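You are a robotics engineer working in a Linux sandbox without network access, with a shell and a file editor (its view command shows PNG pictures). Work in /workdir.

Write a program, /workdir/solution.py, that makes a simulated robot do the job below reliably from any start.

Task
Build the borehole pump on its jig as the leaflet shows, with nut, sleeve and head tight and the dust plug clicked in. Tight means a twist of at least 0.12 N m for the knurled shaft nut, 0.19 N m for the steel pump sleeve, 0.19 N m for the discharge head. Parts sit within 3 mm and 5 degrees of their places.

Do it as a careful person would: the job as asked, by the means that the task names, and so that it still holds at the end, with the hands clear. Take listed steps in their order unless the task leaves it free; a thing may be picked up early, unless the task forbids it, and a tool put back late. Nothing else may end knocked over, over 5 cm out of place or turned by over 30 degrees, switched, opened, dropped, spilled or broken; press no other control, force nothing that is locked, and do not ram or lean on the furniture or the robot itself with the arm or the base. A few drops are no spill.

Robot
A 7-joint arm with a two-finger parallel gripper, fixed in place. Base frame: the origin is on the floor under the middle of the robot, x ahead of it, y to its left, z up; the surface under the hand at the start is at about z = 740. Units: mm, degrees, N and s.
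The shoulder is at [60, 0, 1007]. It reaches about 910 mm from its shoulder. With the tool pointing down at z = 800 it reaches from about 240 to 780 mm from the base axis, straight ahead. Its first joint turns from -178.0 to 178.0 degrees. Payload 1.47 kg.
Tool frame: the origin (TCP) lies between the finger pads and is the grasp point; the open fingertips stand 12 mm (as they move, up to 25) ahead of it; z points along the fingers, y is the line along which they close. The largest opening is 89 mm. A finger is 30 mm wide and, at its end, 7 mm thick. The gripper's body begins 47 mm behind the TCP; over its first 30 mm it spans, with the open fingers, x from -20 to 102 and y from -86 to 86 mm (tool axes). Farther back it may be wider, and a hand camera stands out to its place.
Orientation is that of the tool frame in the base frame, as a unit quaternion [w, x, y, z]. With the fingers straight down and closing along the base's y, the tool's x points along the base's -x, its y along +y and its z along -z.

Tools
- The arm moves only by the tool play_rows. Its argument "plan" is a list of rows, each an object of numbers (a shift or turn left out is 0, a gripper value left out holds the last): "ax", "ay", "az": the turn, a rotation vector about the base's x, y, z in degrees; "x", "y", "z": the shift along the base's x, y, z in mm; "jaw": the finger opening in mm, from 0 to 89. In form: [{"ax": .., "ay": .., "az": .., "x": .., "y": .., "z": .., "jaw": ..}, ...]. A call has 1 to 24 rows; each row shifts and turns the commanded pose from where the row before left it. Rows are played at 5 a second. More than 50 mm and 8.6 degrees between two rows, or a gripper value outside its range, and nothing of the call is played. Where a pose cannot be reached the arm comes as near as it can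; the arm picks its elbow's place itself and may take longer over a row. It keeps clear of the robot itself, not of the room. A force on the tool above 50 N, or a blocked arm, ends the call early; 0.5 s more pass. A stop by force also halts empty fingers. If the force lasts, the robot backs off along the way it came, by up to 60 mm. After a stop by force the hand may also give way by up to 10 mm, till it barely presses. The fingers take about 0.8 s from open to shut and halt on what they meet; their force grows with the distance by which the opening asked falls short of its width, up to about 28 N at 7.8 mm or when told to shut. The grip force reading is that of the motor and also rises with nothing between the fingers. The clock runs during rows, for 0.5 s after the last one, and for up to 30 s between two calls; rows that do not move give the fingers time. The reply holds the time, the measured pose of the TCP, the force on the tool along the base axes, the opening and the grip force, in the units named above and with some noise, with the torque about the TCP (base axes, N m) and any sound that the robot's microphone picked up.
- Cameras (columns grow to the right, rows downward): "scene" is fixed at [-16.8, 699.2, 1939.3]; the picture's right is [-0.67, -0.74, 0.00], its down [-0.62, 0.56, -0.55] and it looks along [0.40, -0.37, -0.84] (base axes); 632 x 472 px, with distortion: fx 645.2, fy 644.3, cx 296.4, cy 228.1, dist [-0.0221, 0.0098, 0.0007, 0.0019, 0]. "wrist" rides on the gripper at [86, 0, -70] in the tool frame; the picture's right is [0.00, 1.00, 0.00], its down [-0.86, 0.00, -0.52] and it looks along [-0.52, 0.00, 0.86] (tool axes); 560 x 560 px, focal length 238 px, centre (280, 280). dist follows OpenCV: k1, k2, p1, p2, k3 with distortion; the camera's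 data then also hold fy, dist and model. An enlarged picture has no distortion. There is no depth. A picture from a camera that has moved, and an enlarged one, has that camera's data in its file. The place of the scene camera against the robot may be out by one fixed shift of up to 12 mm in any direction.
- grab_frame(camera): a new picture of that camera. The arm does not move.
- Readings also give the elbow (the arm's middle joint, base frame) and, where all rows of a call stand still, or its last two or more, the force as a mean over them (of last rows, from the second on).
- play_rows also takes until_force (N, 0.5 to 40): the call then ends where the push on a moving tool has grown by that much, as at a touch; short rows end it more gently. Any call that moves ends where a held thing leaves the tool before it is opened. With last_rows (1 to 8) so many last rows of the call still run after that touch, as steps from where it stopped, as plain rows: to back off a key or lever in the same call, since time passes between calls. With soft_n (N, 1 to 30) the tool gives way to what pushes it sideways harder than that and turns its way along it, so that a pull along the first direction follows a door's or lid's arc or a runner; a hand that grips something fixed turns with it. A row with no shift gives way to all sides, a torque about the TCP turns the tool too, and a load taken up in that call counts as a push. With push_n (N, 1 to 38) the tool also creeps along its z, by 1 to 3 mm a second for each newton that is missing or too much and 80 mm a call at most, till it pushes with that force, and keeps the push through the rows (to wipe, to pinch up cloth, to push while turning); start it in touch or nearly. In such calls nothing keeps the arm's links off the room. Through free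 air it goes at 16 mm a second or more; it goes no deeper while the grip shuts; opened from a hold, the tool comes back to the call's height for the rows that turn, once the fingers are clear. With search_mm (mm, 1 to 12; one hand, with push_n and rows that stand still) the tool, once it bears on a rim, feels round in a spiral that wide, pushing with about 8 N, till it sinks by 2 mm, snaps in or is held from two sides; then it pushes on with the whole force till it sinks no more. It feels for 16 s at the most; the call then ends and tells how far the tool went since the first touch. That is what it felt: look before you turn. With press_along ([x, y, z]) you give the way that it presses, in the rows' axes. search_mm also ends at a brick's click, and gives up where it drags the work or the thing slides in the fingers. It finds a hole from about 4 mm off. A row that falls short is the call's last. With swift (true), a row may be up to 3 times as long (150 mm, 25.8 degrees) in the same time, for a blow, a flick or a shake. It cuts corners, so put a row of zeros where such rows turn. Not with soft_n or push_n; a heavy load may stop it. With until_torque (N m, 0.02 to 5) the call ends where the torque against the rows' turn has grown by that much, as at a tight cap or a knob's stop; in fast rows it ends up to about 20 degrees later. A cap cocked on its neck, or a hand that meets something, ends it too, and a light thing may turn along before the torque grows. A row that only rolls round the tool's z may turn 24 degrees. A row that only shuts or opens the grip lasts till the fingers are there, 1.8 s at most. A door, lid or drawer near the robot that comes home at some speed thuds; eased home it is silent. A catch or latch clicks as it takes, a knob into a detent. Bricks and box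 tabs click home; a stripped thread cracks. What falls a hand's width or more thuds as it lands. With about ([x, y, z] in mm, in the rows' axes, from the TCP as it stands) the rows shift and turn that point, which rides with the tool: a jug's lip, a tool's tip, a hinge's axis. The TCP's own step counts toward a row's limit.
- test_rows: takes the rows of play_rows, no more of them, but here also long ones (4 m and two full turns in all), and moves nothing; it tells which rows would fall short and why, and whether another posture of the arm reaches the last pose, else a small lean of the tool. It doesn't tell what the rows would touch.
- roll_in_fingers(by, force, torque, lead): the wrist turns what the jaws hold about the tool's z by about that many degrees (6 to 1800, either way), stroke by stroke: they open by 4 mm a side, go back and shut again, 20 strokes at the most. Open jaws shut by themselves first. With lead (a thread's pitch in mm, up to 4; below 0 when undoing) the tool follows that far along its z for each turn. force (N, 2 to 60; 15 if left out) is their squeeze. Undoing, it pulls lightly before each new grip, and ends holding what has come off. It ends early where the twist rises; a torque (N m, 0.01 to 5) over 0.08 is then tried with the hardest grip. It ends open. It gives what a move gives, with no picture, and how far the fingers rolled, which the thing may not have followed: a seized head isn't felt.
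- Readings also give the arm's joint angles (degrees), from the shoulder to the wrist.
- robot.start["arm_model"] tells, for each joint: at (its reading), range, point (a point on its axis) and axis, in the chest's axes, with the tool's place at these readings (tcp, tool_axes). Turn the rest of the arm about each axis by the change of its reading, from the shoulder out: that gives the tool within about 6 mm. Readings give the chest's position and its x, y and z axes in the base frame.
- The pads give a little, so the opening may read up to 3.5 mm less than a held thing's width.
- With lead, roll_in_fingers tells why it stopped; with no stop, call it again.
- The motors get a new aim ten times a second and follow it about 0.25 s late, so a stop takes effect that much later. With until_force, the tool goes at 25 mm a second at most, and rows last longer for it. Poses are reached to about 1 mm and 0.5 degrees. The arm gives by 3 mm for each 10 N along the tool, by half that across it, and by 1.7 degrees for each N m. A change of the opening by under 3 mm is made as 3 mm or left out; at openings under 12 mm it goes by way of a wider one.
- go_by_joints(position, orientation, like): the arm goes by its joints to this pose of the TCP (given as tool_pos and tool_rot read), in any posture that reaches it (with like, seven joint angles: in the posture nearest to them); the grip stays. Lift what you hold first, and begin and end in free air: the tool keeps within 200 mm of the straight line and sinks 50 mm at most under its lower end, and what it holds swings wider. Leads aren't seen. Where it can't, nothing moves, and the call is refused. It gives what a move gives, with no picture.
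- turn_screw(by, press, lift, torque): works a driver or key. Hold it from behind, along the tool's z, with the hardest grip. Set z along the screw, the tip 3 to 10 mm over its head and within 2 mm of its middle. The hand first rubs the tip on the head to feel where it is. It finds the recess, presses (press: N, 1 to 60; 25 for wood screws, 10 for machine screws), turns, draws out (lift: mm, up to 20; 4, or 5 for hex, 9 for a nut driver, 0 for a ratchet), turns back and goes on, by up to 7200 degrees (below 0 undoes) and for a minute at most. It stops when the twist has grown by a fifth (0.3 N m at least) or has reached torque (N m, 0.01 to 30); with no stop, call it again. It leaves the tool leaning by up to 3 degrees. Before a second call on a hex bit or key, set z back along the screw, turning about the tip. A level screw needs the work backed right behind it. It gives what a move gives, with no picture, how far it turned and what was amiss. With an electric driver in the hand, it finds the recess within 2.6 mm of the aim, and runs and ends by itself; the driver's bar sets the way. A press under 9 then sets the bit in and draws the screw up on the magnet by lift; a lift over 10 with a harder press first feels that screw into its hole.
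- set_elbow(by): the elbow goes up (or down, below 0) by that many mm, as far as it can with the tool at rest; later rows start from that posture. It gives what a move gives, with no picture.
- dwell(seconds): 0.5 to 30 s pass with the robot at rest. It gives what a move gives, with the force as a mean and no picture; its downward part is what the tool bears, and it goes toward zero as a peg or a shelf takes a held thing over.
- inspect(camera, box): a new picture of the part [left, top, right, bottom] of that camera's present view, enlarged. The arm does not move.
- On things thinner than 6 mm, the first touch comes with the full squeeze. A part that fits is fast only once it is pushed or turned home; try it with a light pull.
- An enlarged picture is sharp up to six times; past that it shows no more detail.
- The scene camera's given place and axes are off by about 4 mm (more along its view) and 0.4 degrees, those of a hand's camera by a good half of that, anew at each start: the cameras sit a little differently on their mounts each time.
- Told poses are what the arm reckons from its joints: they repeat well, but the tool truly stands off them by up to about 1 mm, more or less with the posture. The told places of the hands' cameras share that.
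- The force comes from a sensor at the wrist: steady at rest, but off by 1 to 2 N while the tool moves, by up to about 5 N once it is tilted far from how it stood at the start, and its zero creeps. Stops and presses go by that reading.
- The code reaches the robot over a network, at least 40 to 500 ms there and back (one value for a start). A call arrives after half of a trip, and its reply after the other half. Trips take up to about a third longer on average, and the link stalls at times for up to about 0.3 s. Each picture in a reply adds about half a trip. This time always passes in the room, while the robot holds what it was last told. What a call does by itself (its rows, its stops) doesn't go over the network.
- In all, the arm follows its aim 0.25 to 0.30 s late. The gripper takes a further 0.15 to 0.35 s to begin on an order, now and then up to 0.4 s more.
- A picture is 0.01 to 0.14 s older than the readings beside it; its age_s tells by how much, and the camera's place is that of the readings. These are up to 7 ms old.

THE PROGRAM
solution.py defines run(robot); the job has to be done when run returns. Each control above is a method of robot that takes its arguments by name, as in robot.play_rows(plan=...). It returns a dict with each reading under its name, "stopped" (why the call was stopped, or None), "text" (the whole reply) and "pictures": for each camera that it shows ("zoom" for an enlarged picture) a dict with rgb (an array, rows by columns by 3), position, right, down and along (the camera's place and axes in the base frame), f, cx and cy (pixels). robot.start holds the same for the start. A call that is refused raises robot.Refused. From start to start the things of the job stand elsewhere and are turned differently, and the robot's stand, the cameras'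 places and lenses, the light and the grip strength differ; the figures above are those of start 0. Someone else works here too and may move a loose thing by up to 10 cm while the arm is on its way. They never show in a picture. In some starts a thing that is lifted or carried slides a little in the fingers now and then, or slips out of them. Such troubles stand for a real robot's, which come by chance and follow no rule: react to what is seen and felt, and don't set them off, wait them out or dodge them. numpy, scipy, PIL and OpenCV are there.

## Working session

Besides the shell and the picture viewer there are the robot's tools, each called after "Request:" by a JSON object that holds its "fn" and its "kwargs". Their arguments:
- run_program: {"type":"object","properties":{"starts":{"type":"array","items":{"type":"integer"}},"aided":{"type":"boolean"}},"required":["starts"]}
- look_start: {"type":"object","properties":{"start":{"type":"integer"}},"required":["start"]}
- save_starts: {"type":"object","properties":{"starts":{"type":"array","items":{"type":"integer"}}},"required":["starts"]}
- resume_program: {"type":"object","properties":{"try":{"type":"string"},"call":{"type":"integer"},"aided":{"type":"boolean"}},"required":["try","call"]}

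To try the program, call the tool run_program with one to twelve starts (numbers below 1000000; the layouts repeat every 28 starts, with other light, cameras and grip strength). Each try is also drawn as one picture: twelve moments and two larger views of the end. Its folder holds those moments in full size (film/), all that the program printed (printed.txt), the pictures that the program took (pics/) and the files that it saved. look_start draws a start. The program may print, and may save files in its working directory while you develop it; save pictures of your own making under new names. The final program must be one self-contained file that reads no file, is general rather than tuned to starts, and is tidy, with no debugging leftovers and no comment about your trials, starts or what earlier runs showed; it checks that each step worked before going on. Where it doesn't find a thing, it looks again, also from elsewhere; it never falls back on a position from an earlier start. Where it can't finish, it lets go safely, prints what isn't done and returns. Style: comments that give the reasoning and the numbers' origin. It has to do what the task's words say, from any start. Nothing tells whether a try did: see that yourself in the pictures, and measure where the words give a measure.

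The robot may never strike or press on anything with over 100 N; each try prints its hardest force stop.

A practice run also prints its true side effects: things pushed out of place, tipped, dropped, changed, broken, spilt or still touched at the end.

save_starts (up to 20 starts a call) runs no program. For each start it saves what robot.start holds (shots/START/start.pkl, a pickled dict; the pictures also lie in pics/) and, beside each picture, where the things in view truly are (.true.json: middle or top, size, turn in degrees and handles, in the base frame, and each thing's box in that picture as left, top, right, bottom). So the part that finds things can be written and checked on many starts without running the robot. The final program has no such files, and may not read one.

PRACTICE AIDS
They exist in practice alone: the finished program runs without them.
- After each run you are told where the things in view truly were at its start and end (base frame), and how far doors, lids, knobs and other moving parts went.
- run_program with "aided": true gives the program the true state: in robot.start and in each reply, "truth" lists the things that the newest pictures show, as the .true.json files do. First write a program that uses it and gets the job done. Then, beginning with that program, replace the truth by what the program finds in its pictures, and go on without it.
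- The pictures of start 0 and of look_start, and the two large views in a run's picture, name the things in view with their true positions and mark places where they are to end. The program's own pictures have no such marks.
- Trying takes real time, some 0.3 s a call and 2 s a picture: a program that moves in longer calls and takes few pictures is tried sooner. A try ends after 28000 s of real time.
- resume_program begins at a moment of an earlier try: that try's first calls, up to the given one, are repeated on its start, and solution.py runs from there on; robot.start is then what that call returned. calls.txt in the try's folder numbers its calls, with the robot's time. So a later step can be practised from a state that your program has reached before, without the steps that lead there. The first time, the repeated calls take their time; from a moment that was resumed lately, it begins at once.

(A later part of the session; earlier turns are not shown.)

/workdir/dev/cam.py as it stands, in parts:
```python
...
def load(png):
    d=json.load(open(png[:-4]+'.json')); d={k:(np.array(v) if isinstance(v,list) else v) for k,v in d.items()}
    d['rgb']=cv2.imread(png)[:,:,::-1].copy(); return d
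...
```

```bash
cd /workdir; ls; ls dev runs shots; cat dev/mk.sh; cat dev/m1_base.py
```

```text
dev
mont.py
pics
runs
shots
solution.py
start0
dev:
cal1.py
cal2.py
cam.py
e1.py
e2.py
e3.py
e4.py
e5.py
e6.py
k2.npy
m1_base.py
m2_vision.py
meas.py
mk.sh
prof.py
t1.py
t2.py
tv.py
xlib.py

runs:
002_start2
003_start2
004_start2
005_start2
006_start2
007_start2
008_start2
009_start2

shots:
0
1
10
11
12
13
2
3
4
5
6
7
8
9
#!/bin/bash
cd /workdir/dev; cat "$@" > ../solution.py
import math
from dataclasses import dataclass, field
from functools import lru_cache

import cv2
import numpy as np
from scipy.optimize import least_squares
from scipy.spatial.transform import Rotation

TABLE = 740.0
UP = np.array([0.0, 0.0, 1.0])


# --------------------------------------------------------------------------------------
# Small geometry
# --------------------------------------------------------------------------------------

def vec(*values):
    return np.array(values, float)


def unit(v):
    return v / np.linalg.norm(v, axis=-1, keepdims=True)


def turn(rotvec):
    """Rotation matrix of a rotation vector in degrees."""
    return Rotation.from_rotvec(np.asarray(rotvec, float), degrees=True).as_matrix()


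def rotvec(matrix):
    return Rotation.from_matrix(matrix).as_rotvec(degrees=True)


def turn_onto(a, b):
    """The shortest rotation that takes the direction a to the direction b."""
    cross = np.cross(a, b)
    size = np.linalg.norm(cross)
    return turn(cross / max(size, 1e-12) * math.degrees(math.atan2(size, np.dot(a, b))))


def wrap(angle, period=360.0):
    return (angle + period / 2) % period - period / 2


def level(heading):
    """Horizontal unit vector of a compass angle about the base's z."""
    return vec(math.cos(math.radians(heading)), math.sin(math.radians(heading)), 0)


def heading_of(v):
    return math.degrees(math.atan2(v[1], v[0]))


def lean_of(axis):
    """Angle of an axis against the vertical."""
    return math.degrees(math.atan2(math.hypot(axis[0], axis[1]), axis[2]))


def hand_axes(heading, tilt):
    """Tool axes with the camera's side facing `heading` and the fingers swung from straight
    down towards that heading by `tilt`. The jaws always close horizontally."""
    return turn([0, 0, heading]) @ turn([0, -tilt, 0]) @ np.diag([1.0, -1.0, -1.0])


@dataclass
class Pose:
    """A frame: origin p and axes R (as columns) in its parent frame."""
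    p: np.ndarray
    R: np.ndarray = field(default_factory=lambda: np.eye(3))

    def __mul__(self, other):
        return Pose(self.p + self.R @ other.p, self.R @ other.R)

    def inverse(self):
        return Pose(-self.R.T @ self.p, self.R.T)

    def apply(self, points):
        return np.asarray(points) @ self.R.T + self.p

    def shifted(self, by):
        return Pose(self.p + by, self.R)

    @property
    def axis(self):
        return self.R[:, 2]


# --------------------------------------------------------------------------------------
# The parts. Outlines are (radius, height) round the axis, measured in close-up pictures.
# --------------------------------------------------------------------------------------

SPIGOT = [(23.8, 0), (24.8, 1), (24.8, 3.5), (27.2, 3.5)]     # nests in the rim below
OUTLINE = {
    "screen": [(28.1, 0), (30.1, 0), (30.1, 18), (28.1, 18)],
    "bowl": [(10.4, 0), *SPIGOT, (27.2, 18.5), (25.2, 18.5), (25.2, 4), (10.4, 4)],
    "impeller": [(0, 0), (22, 0), (22, 7.7), (13, 7.7), (13, 2), (9.4, 2), (9.4, 24.2),
                 (8.6, 25), (0, 25)],
    "diffuser": [(10.4, 0), *SPIGOT, (27.2, 13.5), (25.2, 13.5), (25.2, 3.5), (10.4, 3.5)],
    "nut": [(4.3, 0), (10.9, 0), (10.9, 12), (4.3, 12)],
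    "seat": [(13, 0), *SPIGOT, (27.2, 20.5), (25.7, 22.3), (16, 22.3), (16, 29), (10, 29),
             (9, 28), (9, 21), (13, 21)],
    "poppet": [(0, 0), (7.3, 0), (8.5, 1.2), (8.5, 7.7), (14, 7.7), (14, 11), (6, 11),
               (6, 23), (5, 24), (0, 24)],
    "sleeve": [(28, 0), (30, 0), (30, 150), (28, 150)],
    "head": [(21, 0), (26, 0), (27.3, 1), (27.3, 3.5), (30, 3.5), (30, 19), (27.5, 22),
             (22, 22), (22, 38), (15, 38), (15, 22), (21, 22)],
    "plug": [(10, 0), (13, 0), (14.5, 1.5), (14.5, 6), (17, 6), (17, 16), (16, 17), (0, 17),
             (0, 6), (10, 6)],
    # The jig's brass body with its shaft, from the table up.
    "jig": [(0, 8), (30.5, 8), (30.5, 12), (22, 12), (22, 31), (27.3, 31), (27.3, 42),
            (25.2, 42), (25.2, 38.5), (6.5, 38.5), (6.5, 142.5), (4, 145), (4, 157),
            (3, 158.5), (0, 158.5)],
}
# Corners of an outline that are not round on the real part, and so give no circle to fit.
NOT_ROUND = {"head": [(22, 22), (22, 38)], "impeller": [(13, 2), (9.4, 2)],
             "jig": [(22, 12), (22, 31), (6.5, 38.5), (6.5, 142.5), (4, 145), (4, 157)]}
# Polygon edges: (corners, corner radius, height).
POLYGONS = {"impeller": [(6, 7.25, 25)], "head": [(8, 23.8, 38), (8, 23.8, 22)],
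            "jig": [(6, 6.93, 38.5)]}
RADIUS = {kind: max(r for r, _ in outline) for kind, outline in OUTLINE.items()}
HEIGHT = {kind: max(z for _, z in outline) for kind, outline in OUTLINE.items()}


def finger_tip(opening):
    """How far the fingertips stand ahead of the TCP. They swing on 55 mm links, which gives
    the stated 12 mm when open and 25 mm at most."""
    return math.sqrt(55 ** 2 - (opening / 2 - 9) ** 2) - 30.0
```

```bash
cd /workdir; cat dev/m2_vision.py; cat dev/tv.py; cat dev/t2.py
```

```text
# --------------------------------------------------------------------------------------
# Pictures
# --------------------------------------------------------------------------------------

CAMERA_TILT = 31.2      # the wrist camera looks across the tool's z by this angle
CAMERA = Pose(vec(86, 0, -70), turn([0, -CAMERA_TILT, 0]) @ turn([0, 0, 90]))
WRIST_F, WRIST_SIZE, MAX_ZOOM = 238.4, 560, 6


def mount_pose(error):
    """The camera's true frame in its told one, from three shifts and three turns."""
    return Pose(np.asarray(error[:3], float), turn(error[3:6]))


class View:
    """A wrist picture with the camera's corrected pose and the hand's pose and opening."""

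    def __init__(self, picture, mount, opening):
        u, _, vt = np.linalg.svd(np.column_stack([picture[k] for k in ("right", "down", "along")]))
        self.told = Pose(np.array(picture["position"], float), u @ vt)
        self.camera = self.told * mount
        self.tool = self.told * CAMERA.inverse()
        self.opening = opening
        self.f = picture["f"]
        self.centre = vec(picture["cx"], picture["cy"]) - 0.5
        self.rgb = picture["rgb"]
        # The square root evens out the edge contrast of dark and bright parts.
        self.soft = cv2.GaussianBlur(np.sqrt(self.rgb.astype(np.float32) / 255), (0, 0), 1.0)

    def project(self, points):
        local = (np.asarray(points) - self.camera.p) @ self.camera.R
        return self.centre + self.f * local[..., :2] / np.maximum(local[..., 2:], 1e-3)

    def sample(self, image, pixels):
        grid = np.asarray(pixels, np.float32)
        return cv2.remap(image, grid[..., 0], grid[..., 1], cv2.INTER_LINEAR,
                         borderMode=cv2.BORDER_REPLICATE)

    def shows(self, points, margin=2.0):
        """Which points lie in the picture and are not hidden by the hand."""
        pixels = self.project(points)
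        seen = np.all((pixels > margin) & (pixels < self.rgb.shape[0] - 1 - margin), axis=-1)
        to_tool = self.tool.inverse()
        eye = to_tool.apply(self.camera.p)
        rays = to_tool.apply(points) - eye
        rays = np.where(np.abs(rays) < 1e-9, 1e-9, rays)
        for low, high in hand_boxes(self.opening)[:7]:
            a, b = (low - eye) / rays, (high - eye) / rays
            enter, leave = np.minimum(a, b).max(-1), np.maximum(a, b).min(-1)
            seen &= ~((enter < leave) & (enter < 1) & (leave > 0))
        return seen


def hand_boxes(opening):
    """The hand as boxes (low corner, high corner) in the tool frame, from its side view.
    The first seven can come into the wrist camera's view."""
    tip, half = finger_tip(opening), opening / 2
    boxes = []
    for inner, outer, width, back, front in ((0, 7, 16, 42, 0),         # finger plate
                                             (7, 14, 8, 42, 7),         # its mount
                                             (0, 42, 16, 100, 42)):     # links
        boxes.append(((-width, half + inner, tip - back), (width, half + outer, tip - front)))
        boxes.append(((-width, -half - outer, tip - back), (width, -half - inner, tip - front)))
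    boxes += [((-22, -45, -75), (31, 45, -47)),         # palm
              ((-37, -45, -150), (37, 45, -75)),        # body
              ((-56, -18, -118), (-33, 18, -82)),       # cable connector
              ((37, -6, -120), (80, 6, -88)),           # camera stalk
              ((73, -16, -98), (106, 16, -66))]         # camera
    return [(vec(*low), vec(*high)) for low, high in boxes]


# --------------------------------------------------------------------------------------
# Fitting a part's edges to a picture
# --------------------------------------------------------------------------------------

def polygon_edges(corners, per_side):
    """Sample points and tangents along the middle of each side of a closed polygon."""
    sides = np.roll(corners, -1, axis=0) - corners
    along = np.linspace(0.2, 0.8, per_side)
    points = corners[:, None] + sides[:, None] * along[:, None]
    return points.reshape(-1, 3), np.repeat(unit(sides), per_side, axis=0)


def ring(radius, height, count):
    angle = np.arange(count) * 2 * np.pi / count
    return np.column_stack([radius * np.cos(angle), radius * np.sin(angle), np.full(count, height)])


@lru_cache(maxsize=None)
def edge_model(kind):
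    """Points and tangents on all edges of a part, in its own frame, some 2 mm apart."""
    pieces = []
    for radius, height in OUTLINE[kind]:
        if radius > 0 and (radius, height) not in NOT_ROUND.get(kind, ()):
            points = ring(radius, height, int(24 + 2 * radius))
            pieces.append((points, unit(np.cross(UP, points))))
    for corners, radius, height in POLYGONS.get(kind, ()):
        pieces.append(polygon_edges(ring(radius, height, corners), 8))
    if kind == "jig":
        for x, y in BOLTS:
            pieces.append(polygon_edges(ring(BOLT_RADIUS, BOLT_TOP, 6) + (x, y, 0), 4))
    return tuple(np.concatenate(column) for column in zip(*pieces))


BOLTS = [(x, y) for x in (-41, 41) for y in (-51, 51)]
BOLT_RADIUS, BOLT_TOP = 4.6, 11.0
CELL = 0.1      # mm, raster of the cross-sections


@lru_cache(maxsize=None)
def cross_section(kind):
    """The outline as a raster, shrunk a little so that its own edges count as outside."""
    mask = np.zeros((int(HEIGHT[kind] / CELL) + 3, int(RADIUS[kind] / CELL) + 3), np.uint8)
    cv2.fillPoly(mask, [np.round(np.array(OUTLINE[kind]) / CELL).astype(np.int32) + (0, 1)], 1)
    return cv2.erode(mask, np.ones((5, 5), np.uint8)) > 0


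def hidden_by(kind, pose, points, eye):
    """Which points a part at this pose hides from the eye."""
    local, local_eye = pose.inverse().apply(points), pose.inverse().apply(eye)
    steps = np.r_[np.arange(0.5, 6, 0.5), np.arange(6, 170, 1.5)]
    path = local[:, None] + unit(local_eye - local)[:, None] * steps[:, None]
    mask = cross_section(kind)
    row = np.clip(np.round(path[..., 2] / CELL) + 1, 0, mask.shape[0] - 1).astype(int)
    column = np.clip(np.hypot(path[..., 0], path[..., 1]) / CELL, 0, mask.shape[1] - 1).astype(int)
    return mask[row, column].any(axis=1)


def visible_edges(view, kind, pose, others=()):
    """The edges of a part that the view shows, in the part's frame; `others` may hide some."""
    points, tangents = edge_model(kind)
    if kind == "sleeve":
        # A plain tube has few edges, so the two lines that bound it are added.
        eye = pose.inverse().apply(view.camera.p)
        spread = math.degrees(math.acos(min(1.0, RADIUS[kind] / math.hypot(eye[0], eye[1]))))
        for side in (-spread, spread):
            line = level(heading_of(eye) + side) * RADIUS[kind] \
                + np.outer(np.linspace(4, HEIGHT[kind] - 4, 50), UP)
            points, tangents = np.r_[points, line], np.r_[tangents, np.tile(UP, (50, 1))]
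    world = pose.apply(points)
    seen = view.shows(world)
    for other_kind, other_pose in ((kind, pose), *others):
        seen[seen] = ~hidden_by(other_kind, other_pose, world[seen], view.camera.p)
    return points[seen], tangents[seen]


def edge_normals(view, points, tangents):
    pixels = view.project(points)
    along = unit(view.project(points + 0.01 * tangents) - pixels + 1e-12)
    return pixels, np.column_stack([along[:, 1], -along[:, 0]])


def edge_strength(view, pixels, normals, reach):
    """Edge strength (0 to 1) at each half pixel along the normals, out to `reach` pixels."""
    offsets = np.arange(-2 * int(reach) - 2, 2 * int(reach) + 3) / 2
    grid = pixels[:, None] + normals[:, None] * offsets[:, None]
    sideways = 1.5 * normals[:, None, ::-1] * (1, -1)       # averaging along the edge cuts grain
    colour = sum(view.sample(view.soft, grid + k * sideways) for k in (-1, 0, 1)) / 3
    step = np.linalg.norm(colour[:, 4:] - colour[:, :-4], axis=2)
    # 0.04 is a faint but real edge, some four times the grain.
    return offsets[2:-2], step / (step + 0.04)


def nudged(pose, change, pivot):
    """The pose shifted by change[:3] and turned by change[3:] about a point on its own axis."""
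    centre = pose.p + pose.axis * pivot
    rotation = turn(change[3:6])
    return Pose(centre + change[:3] + rotation @ (pose.p - centre), rotation @ pose.R)


def edge_motion(view, pose, points, normals, freedoms, pivot):
    """Pixels by which each edge point moves along its normal for a unit of each freedom."""
    start = view.project(pose.apply(points))
    return np.column_stack([
        np.sum((view.project(nudged(pose, 0.01 * freedom, pivot).apply(points)) - start) * normals, 1)
        for freedom in freedoms]) / 0.01


def nearest_edges(offsets, strength, expected, window):
    """Mean-shift step: where the edge near each expected offset lies, and how clear it is."""
    clear = np.maximum(strength - 0.25, 0) ** 3
    weight = clear * np.exp(-0.5 * ((offsets - expected[:, None]) / window) ** 2) + 1e-9
    found = (weight * offsets).sum(1) / weight.sum(1)
    return found, np.minimum(weight.max(1) / 0.03, 1.0)


def edge_score(view, pose, points, tangents):
    """Mean edge strength on the model's edges, less that a few pixels beside them."""
    pixels, normals = edge_normals(view, pose.apply(points), tangents @ pose.R.T)
    offsets, strength = edge_strength(view, pixels, normals, 6)
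    return float(strength[:, np.abs(offsets) <= 0.5].max(1).mean()
                 - 0.5 * strength[:, np.abs(offsets) >= 4].mean())


def slide_to_edges(view, pose, points, tangents, span):
    """Exhaustive search, `span` mm each way across the line of sight, for the best overlay."""
    sight = unit(pose.p - view.camera.p)
    across = np.linalg.svd(sight[None])[2][1:] if abs(pose.axis @ sight) < 0.3 else pose.R[:, :2].T
    freedoms = np.c_[across, np.zeros((2, 3))]
    pixels, normals = edge_normals(view, pose.apply(points), tangents @ pose.R.T)
    motion = edge_motion(view, pose, points, normals, freedoms, 0)
    scale = np.abs(motion).max()
    offsets, strength = edge_strength(view, pixels, normals, 1.5 * span * scale + 2)
    axis = np.linspace(-span, span, min(61, 2 * int(span * scale / 1.5) + 3))
    grid = np.stack(np.meshgrid(axis, axis), -1).reshape(-1, 2)
    index = np.clip(np.round((grid @ motion.T - offsets[0]) * 2).astype(int), 0, len(offsets) - 1)
    score = strength[np.arange(len(points)), index].mean(1)
    return pose.shifted(grid[score.argmax()] @ across), score.max()


def refine(view, pose, points, tangents, freedoms, pivot):
    """Weighted least squares onto the nearest edges, with a shrinking window.

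    Each row of `freedoms` is a shift and turn in the base frame, scaled to the size that is
    plausible, so that a freedom which the picture does not pin down stays near zero."""
    total = np.zeros(len(freedoms))
    for window in (2.5, 1.8, 1.3):
        pixels, normals = edge_normals(view, pose.apply(points), tangents @ pose.R.T)
        motion = edge_motion(view, pose, points, normals, freedoms, pivot)
        offsets, strength = edge_strength(view, pixels, normals, 10)
        step = np.zeros(len(freedoms))
        for _ in range(12):
            found, weight = nearest_edges(offsets, strength, motion @ step, window)
            weighted = motion.T * weight / 10      # neighbouring samples err alike
            step = np.linalg.solve(weighted @ motion + np.eye(len(step)), weighted @ found - total)
        total += step
        pose = nudged(pose, step @ freedoms, pivot)
    return pose


def best_spin(view, kind, pose):
    """The pose turned about its own axis so that the part's polygon lies on its edges."""
    corners, radius, height = POLYGONS[kind][0]
    points, tangents = polygon_edges(ring(radius, height, corners), 8)
    trials = [Pose(pose.p, pose.R @ turn([0, 0, spin]))
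              for spin in np.arange(-180 / corners, 180 / corners, 1.5)]
    return max(trials, key=lambda trial: edge_score(view, trial, points, tangents))


def freedoms_of(shifts=(), turns=()):
    return np.array([np.r_[v, 0, 0, 0] for v in shifts] + [np.r_[0, 0, 0, v] for v in turns])


def fit_part(view, kind, guesses, freedoms, span, others=()):
    """Best pose of a part near any of the guesses, with its edge score."""
    pivot = HEIGHT[kind] * 0.6
    trials = []
    for guess in guesses:
        points, tangents = visible_edges(view, kind, guess, others)
        if len(points) >= 30:
            trials.append(slide_to_edges(view, guess, points, tangents, span))
    results = [(guesses[0], 0.0)]
    for pose, _ in sorted(trials, key=lambda trial: -trial[1])[:3]:
        allowed = freedoms
        if kind in POLYGONS and kind != "jig":
            pose = best_spin(view, kind, pose)
            allowed = np.r_[freedoms, freedoms_of(turns=[5 * pose.axis])]
        points, tangents = visible_edges(view, kind, pose, others)
        if len(points) >= 30:
            pose = refine(view, pose, points, tangents, allowed, pivot)
            results.append((pose, edge_score(view, pose, points, tangents)))
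    return max(results, key=lambda result: result[1])


ON_TABLE = freedoms_of(shifts=[vec(3, 0, 0), vec(0, 3, 0)])


import json,glob,sys,os
exec(open('/workdir/dev/m1_base.py').read()+open('/workdir/dev/m2_vision.py').read())
sys.path.insert(0,'/workdir'); from mont import mont
np.set_printoptions(precision=2, suppress=True, linewidth=170)
def loadpic(png):
    d=json.load(open(png[:-4]+'.json')); d['rgb']=cv2.imread(png)[:,:,::-1].copy(); return d
def pic(run,i): return loadpic(glob.glob('/workdir/runs/%03d_*/pics/%03d_*.png'%(run,i))[0])
K2=np.array([-1.8,.53,.69,-.19,.12,.89])
def draw(v,kind,pose,others=(),im=None):
    im=(255*(v.rgb[:,:,::-1]/255.)**.7).astype(np.uint8).copy() if im is None else im
    P,T=visible_edges(v,kind,pose,others)
    for u in v.project(pose.apply(P)): cv2.circle(im,(int(u[0]*16),int(u[1]*16)),20,(255,0,255),-1,cv2.LINE_AA,4)
    return im
from tv import *
import sys
def circ_search(fits,kind,r,z,span=1.6,poly=None):
    g=np.arange(-span,span+.01,.05); DR,DZ=np.meshgrid(g,g); S=0;n=0
    for v,pose in fits:
        def mk(r,z):
            if poly: return polygon_edges(ring(r,z,poly),12)
            P=ring(r,z,120); return P,unit(np.cross(UP,P))
        P,T=mk(r,z); W=pose.apply(P); m=v.shows(W)&~hidden_by(kind,pose,W,v.camera.p)
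        if m.sum()<5: continue
        px,nn=edge_normals(v,W[m],T[m]@pose.R.T)
        jr=((v.project(pose.apply(mk(r+1,z)[0][m]))-px)*nn).sum(1); jz=((v.project(pose.apply(mk(r,z+1)[0][m]))-px)*nn).sum(1)
        o,s=edge_strength(v,px,nn,40); I=np.clip(np.round((DR[...,None]*jr+DZ[...,None]*jz-o[0])*2).astype(int),0,len(o)-1)
        S=S+s[np.arange(m.sum()),I].sum(-1); n+=m.sum()
    if n==0: return None
    S=S/n-.02*(DR**2+DZ**2); i=np.unravel_index(S.argmax(),S.shape)
    return (round(float(r+DR[i]),2),round(float(z+DZ[i]),2),round(float(S[i]),2),int(n))
D=(('screen',[(3,11),(3,13)],(436,-210)),('seat',[(3,18),(3,20)],(599,-410)),('poppet',[(3,27),(3,25)],(712,-398)),('nut',[(3,33),(3,35)],(592,-188)),('bowl',[(3,40),(3,42)],(450,443)),('impeller',[(3,47),(3,50)],(365,214)),
     ('head',[(4,24),(4,19),(7,17)],(487,-325)),('plug',[(4,34),(4,29),(7,45)],(680,-134)),('diffuser',[(4,44),(4,39)],(603,213)))
for kind,vs,ax in D:
    if len(sys.argv)>1 and kind not in sys.argv: continue
    fits=[]
    for r,i in vs:
        v=View(pic(r,i),mount_pose(K2),89 if r!=7 else 70)
        pose,s=fit_part(v,kind,[Pose(vec(*ax,TABLE))],np.r_[ON_TABLE,freedoms_of(shifts=[UP])],5); fits.append((v,pose))
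    print(kind,[p.p for v,p in fits])
    print('  ',[(c,circ_search(fits,kind,*c)) for c in OUTLINE[kind] if c[0]>0 and circ_search(fits,kind,*c)])
    for n,r,z in POLYGONS.get(kind,()): print('   poly',r,z,circ_search(fits,kind,r,z,poly=n))
if len(sys.argv)==1 or 'jig' in sys.argv:
    kind='jig'; fits=[(View(pic(r,i),mount_pose(K2),89),Pose(vec(594.9,-49.3,TABLE))) for r,i in [(6,8),(6,18),(6,27),(6,37),(6,46),(6,55),(6,65),(6,74),(6,83),(6,93),(6,102),(7,8)]]
    print([(c,circ_search(fits,kind,*c,span=2.5)) for c in OUTLINE[kind] if c[0]>0 and c[1]<50])
    fits=[(View(pic(r,i),mount_pose(K2),89),Pose(vec(594.9,-49.3,TABLE))) for r,i in [(6,11),(6,20),(6,29),(6,39),(6,48),(6,57),(6,67),(6,76),(6,104)]]
    print([(c,circ_search(fits,kind,*c,span=2.5)) for c in [(3,158),(6,142),(4.3,145)]])
    from scipy.optimize import minimize
    vs=[View(pic(6,i),mount_pose(K2),89) for i in (10,19,28,38,47,56,66,75,84,103,8,102)]
    for x,y in BOLTS:
        best=[]
        for z in np.arange(8,13,.5):
          for dx in np.arange(-2,2.1,.25):
            for dy in np.arange(-2,2.1,.25):
                P,T=polygon_edges(ring(4.6,z,6)+(x+dx,y+dy,0),3); s=0
                for v in vs[:9:2]:
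                    px,nn=edge_normals(v,P+[594.9,-49.3,740],T); s+=edge_strength(v,px,nn,0)[1].mean()
                best.append((s,x+dx,y+dy,z))
        print(np.array(max(best)))
```

```bash
cd /workdir; cat dev/xlib.py; cat mont.py; cat shots/2/pics/*.true.json | head -150
```

```text
import time, math, pickle
import numpy as np, cv2
from scipy.spatial.transform import Rotation as Rot
np.set_printoptions(precision=2, suppress=True, linewidth=170)
def q2R(q): return Rot.from_quat([q[1],q[2],q[3],q[0]]).as_matrix()
def R2q(R):
    q=Rot.from_matrix(R).as_quat(); return [float(q[3]),float(q[0]),float(q[1]),float(q[2])]
def rv(v): return Rot.from_rotvec(np.asarray(v,float),degrees=True).as_matrix()
def vr(R): return Rot.from_matrix(R).as_rotvec(degrees=True)
DOWN=np.diag([-1.,1,-1])
def ori(yaw,tilt=0): return rv([0,0,yaw])@rv([0,-tilt,0])@DOWN
CAMP=np.array([86.,0,-70])
class Arm:
    def __init__(s,robot):
        s.r=robot; s.up(robot.start); s.jaw=89
    def up(s,r):
        s.last=r
        if 'tool_pos' in r:
            s.p=np.array(r['tool_pos'],float); s.R=q2R(r['tool_rot']); s.q=np.array(r['joint angles'])
        return r
    def show(s,tag=''):
        r=s.last
        print(tag,'t',r['t'],'p',s.p,'rot',vr(s.R@DOWN.T),'F',r['ft_force'],'T',r['wrist_torque'],'w',r['gripper_width'],'g',r['grasp_force'],'stop',r['stopped'],'q',s.q)
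    def play(s,rows,**k):
        return s.up(s.r.play_rows(plan=rows,**k))
    def rows(s,d,w,step=40,ang=8,jaw=None):
        n=max(1,int(math.ceil(max(np.linalg.norm(d)/step,np.linalg.norm(w)/ang))))
        row=dict(x=d[0]/n,y=d[1]/n,z=d[2]/n,ax=w[0]/n,ay=w[1]/n,az=w[2]/n)
        row={k:float(v) for k,v in row.items()}
        if jaw is not None: row['jaw']=float(jaw)
        return [dict(row) for _ in range(n)]
    def go(s,p,R=None,step=40,jaw=None,**k):
        R=s.R if R is None else R
        rows=s.rows(np.asarray(p,float)-s.p,vr(R@s.R.T),step,jaw=jaw)
        for i in range(0,len(rows),24):
            r=s.play(rows[i:i+24],**k)
            if r['stopped']: break
        return r
    def by(s,d,w=(0,0,0),step=40,ang=8,**k):
        return s.play(s.rows(np.asarray(d,float),np.asarray(w,float),step,ang),**k)
    def grip(s,j):
        return s.play([dict(jaw=float(j))])
    def pix(s,P):
        c=s.p+s.R@CAMP; v=s.R.T@(np.asarray(P,float)-c)
        x=v[1]; y=v@[-.8554,0,-.518]; z=v@[-.518,0,.8554]
        return 280+238.4*x/z,280+238.4*y/z,z
    def zoom(s,P,rad):
        u,v,z=s.pix(P); h=max(rad*238.4/z*math.sqrt(1+((u-280)**2+(v-280)**2)/238.4**2),46.7)
        b=[int(round(x)) for x in (u-h,v-h,u+h,v+h)]
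        b=[min(max(x,0),560) for x in b]
        return s.r.inspect(camera='wrist',box=b)['pictures']['zoom']
    def aim(s,P,yaw,tilt,dist,**k):
        R=ori(yaw,tilt); al=R@np.array([-.518,0,.8554])
        return s.go(np.asarray(P,float)-al*dist-R@CAMP,R,**k)
def tip(w): return 12+math.sqrt(55**2-(w/2-8.985)**2)-42.04
def home(a,p=(450,0,1100),yaw=180):
    a.up(a.r.go_by_joints(position=list(p),orientation=R2q(ori(yaw)),like=[0,0,0,90,0,90,180-yaw]))
def exact(a,p,R=None,**k):
    a.go(p,R,**k); a.by([0,0,0]); a.go(p,R); 
def sz(a,P,rad):
    sc=a.r.start['pictures']['scene']
    v=np.asarray(P)-sc['position']; z=v@sc['along']; u=sc['cx']+sc['f']*(v@sc['right'])/z; w=sc['cy']+sc['f']*(v@sc['down'])/z
    h=max(rad*sc['f']/z,39.4)
    a.r.inspect(camera='scene',box=[max(0,int(u-h*1.33)),max(0,int(w-h)),min(632,int(u+h*1.33)),min(472,int(w+h))])
import sys, cv2, numpy as np
def mont(files, out, cols=3, scale=1.0):
    ims=[cv2.imread(f) if isinstance(f,str) else f for f in files]
    ims=[cv2.resize(i,None,fx=scale,fy=scale,interpolation=cv2.INTER_AREA if scale<1 else cv2.INTER_CUBIC) for i in ims]
    h=max(i.shape[0] for i in ims); w=max(i.shape[1] for i in ims)
    rows=(len(ims)+cols-1)//cols
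    M=np.zeros((rows*h,cols*w,3),np.uint8)
    for k,i in enumerate(ims):
        M[k//cols*h:k//cols*h+i.shape[0],k%cols*w:k%cols*w+i.shape[1]]=i
    cv2.imwrite(out,M)
if __name__=='__main__':
    mont(sys.argv[4:],sys.argv[1],int(sys.argv[2]),float(sys.argv[3]))
{"time_s": 0.0, "things": [{"name": "suction screen", "centre": [436.0, -210.0, 749.0], "size": [60.0, 60.0, 18.0], "yaw": -39.0, "tilt": 0, "foot_top_z": [740.0, 758.0], "box": [300, 341, 334, 376]}, {"name": "stage bowl", "centre": [517.0, -71.0, 749.0], "size": [54.0, 54.0, 19.0], "yaw": 144.0, "tilt": 0, "foot_top_z": [740.0, 759.0], "box": [285, 273, 314, 300]}, {"name": "stage impeller", "centre": [753.0, 9.0, 752.0], "size": [44.0, 44.0, 25.0], "yaw": 134.0, "tilt": 0, "foot_top_z": [740.0, 765.0], "box": [346, 202, 367, 220]}, {"name": "stage diffuser", "centre": [603.0, 213.0, 747.0], "size": [54.0, 54.0, 14.0], "yaw": 169.0, "tilt": 0, "foot_top_z": [740.0, 754.0], "box": [234, 183, 258, 202]}, {"name": "stage bowl", "centre": [477.0, 23.0, 749.0], "size": [54.0, 54.0, 19.0], "yaw": -27.0, "tilt": 0, "foot_top_z": [740.0, 759.0], "box": [240, 255, 267, 281]}, {"name": "stage impeller", "centre": [572.0, 308.0, 752.0], "size": [44.0, 44.0, 25.0], "yaw": -68.0, "tilt": 0, "foot_top_z": [740.0, 765.0], "box": [201, 171, 220, 187]}, {"name": "stage diffuser", "centre": [618.0, 53.0, 747.0], "size": [54.0, 54.0, 14.0], "yaw": 101.0, "tilt": 0, "foot_top_z": [740.0, 754.0], "box": [284, 217, 310, 238]}, {"name": "stage bowl", "centre": [450.0, 443.0, 749.0], "size": [54.0, 54.0, 19.0], "yaw": -63.0, "tilt": 0, "foot_top_z": [740.0, 759.0], "box": [123, 162, 148, 181]}, {"name": "stage impeller", "centre": [365.0, 214.0, 752.0], "size": [44.0, 44.0, 25.0], "yaw": 125.0, "tilt": 0, "foot_top_z": [740.0, 765.0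], "box": [144, 235, 166, 254]}, {"name": "stage diffuser", "centre": [757.0, 117.0, 747.0], "size": [54.0, 54.0, 14.0], "yaw": -96.0, "tilt": 0, "foot_top_z": [740.0, 754.0], "box": [313, 175, 336, 194]}, {"name": "stage bowl", "centre": [442.0, 119.0, 749.0], "size": [54.0, 54.0, 19.0], "yaw": 103.0, "tilt": 0, "foot_top_z": [740.0, 759.0], "box": [198, 238, 225, 262]}, {"name": "stage impeller", "centre": [457.0, 348.0, 752.0], "size": [44.0, 44.0, 25.0], "yaw": 135.0, "tilt": 0, "foot_top_z": [740.0, 765.0], "box": [150, 184, 170, 201]}, {"name": "stage diffuser", "centre": [685.0, 357.0, 747.0], "size": [54.0, 54.0, 14.0], "yaw": 169.0, "tilt": 0, "foot_top_z": [740.0, 754.0], "box": [226, 140, 249, 157]}, {"name": "valve seat", "centre": [599.0, -410.0, 755.0], "size": [54.0, 54.0, 29.0], "yaw": 133.0, "tilt": 0, "foot_top_z": [740.0, 769.0], "box": [451, 363, 486, 397]}, {"name": "valve poppet", "centre": [712.0, -398.0, 752.0], "size": [28.0, 28.0, 24.0], "yaw": -169.0, "tilt": 0, "foot_top_z": [740.0, 764.0], "box": [493, 331, 510, 346]}, {"name": "knurled shaft nut", "centre": [592.0, -188.0, 746.0], "size": [22.0, 22.0, 12.0], "yaw": -10.0, "tilt": 0, "foot_top_z": [740.0, 752.0], "box": [364, 297, 376, 310]}]}{"time_s": 0.0, "things": [{"name": "suction screen", "centre": [436.0, -210.0, 749.0], "size": [60.0, 60.0, 18.0], "yaw": -39.0, "tilt": 0, "foot_top_z": [740.0, 758.0], "box": [170, 206, 203, 237]}, {"name": "stage bowl", "centre": [517.0, -71.0, 749.0], "size": [54.0, 54.0, 19.0], "yaw": 144.0, "tilt": 0, "foot_top_z": [740.0, 759.0], "box": [243, 245, 268, 270]}, {"name": "stage impeller", "centre": [753.0, 9.0, 752.0], "size": [44.0, 44.0, 25.0], "yaw": 134.0, "tilt": 0, "foot_top_z": [740.0, 765.0], "box": [282, 326, 298, 341]}, {"name": "stage diffuser",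 "centre": [603.0, 213.0, 747.0], "size": [54.0, 54.0, 14.0], "yaw": 169.0, "tilt": 0, "foot_top_z": [740.0, 754.0], "box": [363, 278, 387, 299]}, {"name": "stage bowl", "centre": [477.0, 23.0, 749.0], "size": [54.0, 54.0, 19.0], "yaw": -27.0, "tilt": 0, "foot_top_z": [740.0, 759.0], "box": [286, 228, 312, 254]}, {"name": "stage impeller", "centre": [572.0, 308.0, 752.0], "size": [44.0, 44.0, 25.0], "yaw": -68.0, "tilt": 0, "foot_top_z": [740.0, 765.0], "box": [406, 268, 427, 285]}, {"name": "stage diffuser", "centre": [618.0, 53.0, 747.0], "size": [54.0, 54.0, 14.0], "yaw": 101.0, "tilt": 0, "foot_top_z": [740.0, 754.0], "box": [297, 284, 320, 304]}, {"name": "stage bowl", "centre": [450.0, 443.0, 749.0], "size": [54.0, 54.0, 19.0], "yaw": -63.0, "tilt": 0, "foot_top_z": [740.0, 759.0], "box": [483, 214, 518, 242]}, {"name": "stage impeller", "centre": [365.0, 214.0, 752.0], "size": [44.0, 44.0, 25.0], "yaw": 125.0, "tilt": 0, "foot_top_z": [740.0, 765.0], "box": [387, 172, 412, 197]}, {"name": "stage diffuser", "centre": [757.0, 117.0, 747.0], "size": [54.0, 54.0, 14.0], "yaw": -96.0, "tilt": 0, "foot_top_z": [740.0, 754.0], "box": [319, 327, 339, 344]}, {"name": "stage bowl", "centre": [442.0, 119.0, 749.0], "size": [54.0, 54.0, 19.0], "yaw": 103.0, "tilt": 0, "foot_top_z": [740.0, 759.0], "box": [332, 211, 360, 238]}, {"name": "stage impeller", "centre": [457.0, 348.0, 752.0], "size": [44.0, 44.0, 25.0], "yaw": 135.0, "tilt": 0, "foot_top_z": [740.0, 765.0], "box": [439, 220, 463, 241]}, {"name": "stage diffuser", "centre": [685.0, 357.0, 747.0], "size": [54.0, 54.0, 14.0], "yaw": 169.0, "tilt": 0, "foot_top_z": [740.0, 754.0], "box": [412, 306, 435, 324]}, {"name": "valve seat", "centre": [599.0, -410.0, 755.0], "size": [54.0, 54.0, 29.0], "yaw": 133.0, "tilt": 0, "foot_top_z":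 [740.0, 769.0], "box": [103, 277, 131, 300]}, {"name": "valve poppet", "centre": [712.0, -398.0, 752.0], "size": [28.0, 28.0, 24.0], "yaw": -169.0, "tilt": 0, "foot_top_z": [740.0, 764.0], "box": [132, 319, 143, 329]}, {"name": "knurled shaft nut", "centre": [592.0, -188.0, 746.0], "size": [22.0, 22.0, 12.0], "yaw": -10.0, "tilt": 0, "foot_top_z": [740.0, 752.0], "box": [204, 280, 215, 290]}]}
```

View /workdir/start0/pics/000_scene.png

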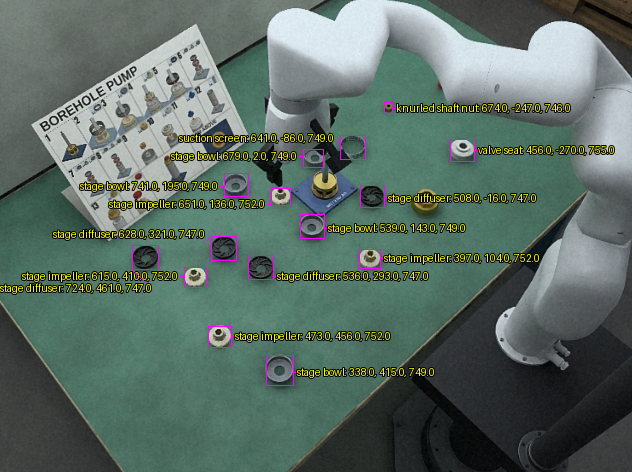

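View /workdir/start0/pics/000_wrist.png

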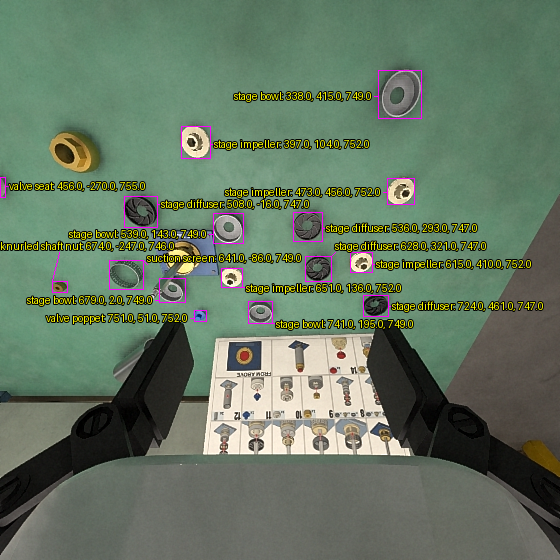

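```bash
cd /workdir; ls pics | head -50; ls runs/003_start2 runs/003_start2/pics | head -80; python3 -c "
import pickle
d=pickle.load(open('shots/2/start.pkl','rb'))
for k,v in d.items():
    if k!='pictures': print(k,v)
"
```

```text
runs/003_start2:
calls.txt
film
film.png
pics
printed.txt
solution.py

runs/003_start2/pics:
000_scene.json
000_scene.png
000_wrist.json
000_wrist.png
006_wrist.json
006_wrist.png
011_zoom.json
011_zoom.png
013_zoom.json
013_zoom.png
018_zoom.json
018_zoom.png
020_zoom.json
020_zoom.png
025_zoom.json
025_zoom.png
027_zoom.json
027_zoom.png
033_zoom.json
033_zoom.png
035_zoom.json
035_zoom.png
040_zoom.json
040_zoom.png
042_zoom.json
042_zoom.png
047_zoom.json
047_zoom.png
050_zoom.json
050_zoom.png
stopped None
text t: 0.0
tool_pos: [366.0, -15.7, 1166.6]
tool_rot: [0.0, -0.002, 1.0, 0.0]
ft_force: [0.0, 0.0, 0.0]
wrist_torque: [0.0, 0.0, 0.0]
gripper_width: 88.8
grasp_force: 0.0
joint angles: [60.1, -41.9, -35.1, 109.5, -23.5, 105.5, -154.3]
elbow: [3.9, -157.0, 1254.0]
chest position: [0.2, 0.0, 1006.9]
chest axes: [[1.0, 0.0, 0.0], [0.0, 1.0, 0.0], [0.0, 0.0, 1.0]]
t 0.0
tool_pos [366.0, -15.7, 1166.6]
tool_rot [0.0, -0.002, 1.0, 0.0]
ft_force [0.0, 0.0, 0.0]
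wrist_torque [0.0, 0.0, 0.0]
gripper_width 88.8
grasp_force 0.0
joint angles [60.1, -41.9, -35.1, 109.5, -23.5, 105.5, -154.3]
elbow [3.9, -157.0, 1254.0]
chest position [0.2, 0.0, 1006.9]
chest axes [[1.0, 0.0, 0.0], [0.0, 1.0, 0.0], [0.0, 0.0, 1.0]]
arm_model {'at': [60.07, -41.95, -35.06, 109.54, -23.47, 105.51, -154.27], 'range': [[-175.0, 175.0], [-116.0, 118.0], [-175.0, 175.0], [-3.0, 181.0], [-175.0, 175.0], [-95.0, 178.0], [-175.0, 175.0]], 'point': [[60.0, 0.0, 0.0], [60.0, 0.0, 0.0], [-37.7, -169.7, 217.9], [4.4, -157.1, 246.6], [297.7, -49.0, 406.6], [297.7, -49.0, 406.6], [366.0, -15.9, 309.5]], 'axis': [[0.0, 0.0, 1.0], [-0.8666, 0.499, 0.0], [-0.3336, -0.5793, 0.7438], [-0.4961, 0.7787, 0.384], [0.867, 0.4208, 0.2669], [-0.4366, 0.8996, 0.0002], [-0.0006, -0.0001, -1.0]], 'slides': [False, False, False, False, False, False, False], 'tcp': [365.9, -15.9, 159.7], 'tool_axes': [[-1.0, -0.0028, 0.0006], [-0.0028, 1.0, -0.0001], [-0.0006, -0.0001, -1.0]]}
```

```bash
cd /workdir; for r in runs/*; do echo $r; ls $r/pics/*.png | xargs -n1 basename | tr '\n' ' '; echo; done; ls /tmp/*.png 2>/dev/null | head -50
```

```text
runs/002_start2
000_scene.png 000_wrist.png 001_zoom.png 002_zoom.png 003_zoom.png 004_zoom.png 005_zoom.png 006_zoom.png 
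runs/003_start2
000_scene.png 000_wrist.png 006_wrist.png 011_zoom.png 013_zoom.png 018_zoom.png 020_zoom.png 025_zoom.png 027_zoom.png 033_zoom.png 035_zoom.png 040_zoom.png 042_zoom.png 047_zoom.png 050_zoom.png 
runs/004_start2
000_scene.png 000_wrist.png 004_zoom.png 005_wrist.png 007_zoom.png 011_zoom.png 012_zoom.png 013_zoom.png 019_zoom.png 024_zoom.png 029_zoom.png 034_zoom.png 039_zoom.png 044_zoom.png 049_zoom.png 054_zoom.png 060_wrist.png 
runs/005_start2
000_scene.png 000_wrist.png 006_zoom.png 007_zoom.png 011_zoom.png 014_zoom.png 018_zoom.png 019_zoom.png 022_zoom.png 023_zoom.png 027_zoom.png 028_zoom.png 031_zoom.png 032_zoom.png 036_zoom.png 037_zoom.png 040_zoom.png 041_zoom.png 045_zoom.png 046_zoom.png 051_zoom.png 052_zoom.png 053_zoom.png 054_zoom.png 
runs/006_start2
000_scene.png 000_wrist.png 008_zoom.png 010_zoom.png 011_zoom.png 018_zoom.png 019_zoom.png 020_zoom.png 027_zoom.png 028_zoom.png 029_zoom.png 037_zoom.png 038_zoom.png 039_zoom.png 046_zoom.png 047_zoom.png 048_zoom.png 055_zoom.png 056_zoom.png 057_zoom.png 065_zoom.png 066_zoom.png 067_zoom.png 074_zoom.png 075_zoom.png 076_zoom.png 083_zoom.png 084_zoom.png 085_zoom.png 093_zoom.png 094_zoom.png 095_zoom.png 102_zoom.png 103_zoom.png 104_zoom.png 
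runs/007_start2
000_scene.png 000_wrist.png 005_zoom.png 008_zoom.png 017_zoom.png 024_zoom.png 028_zoom.png 045_zoom.png 052_zoom.png 056_zoom.png 073_zoom.png 080_zoom.png 
runs/008_start2
000_scene.png 000_wrist.png 010_zoom.png 017_zoom.png 022_zoom.png 040_zoom.png 047_zoom.png 052_zoom.png 070_zoom.png 078_zoom.png 083_zoom.png 100_zoom.png 107_zoom.png 112_zoom.png 128_zoom.png 135_zoom.png 139_zoom.png 156_zoom.png 162_zoom.png 167_zoom.png 
runs/009_start2
000_scene.png 000_wrist.png 045_zoom.png 051_zoom.png 052_zoom.png 056_zoom.png 
/tmp/a.png
/tmp/b.png
```

```bash
cd /workdir; python3 mont.py /tmp/a.png 3 1 runs/004_start2/pics/0{04,07,11,12,13,19}_zoom.png;  python3 mont.py /tmp/b.png 4 0.75 runs/003_start2/pics/0{11,13,18,20,25,27,33,35,40,42,47,50}_zoom.png
```

```text
(no output)
```

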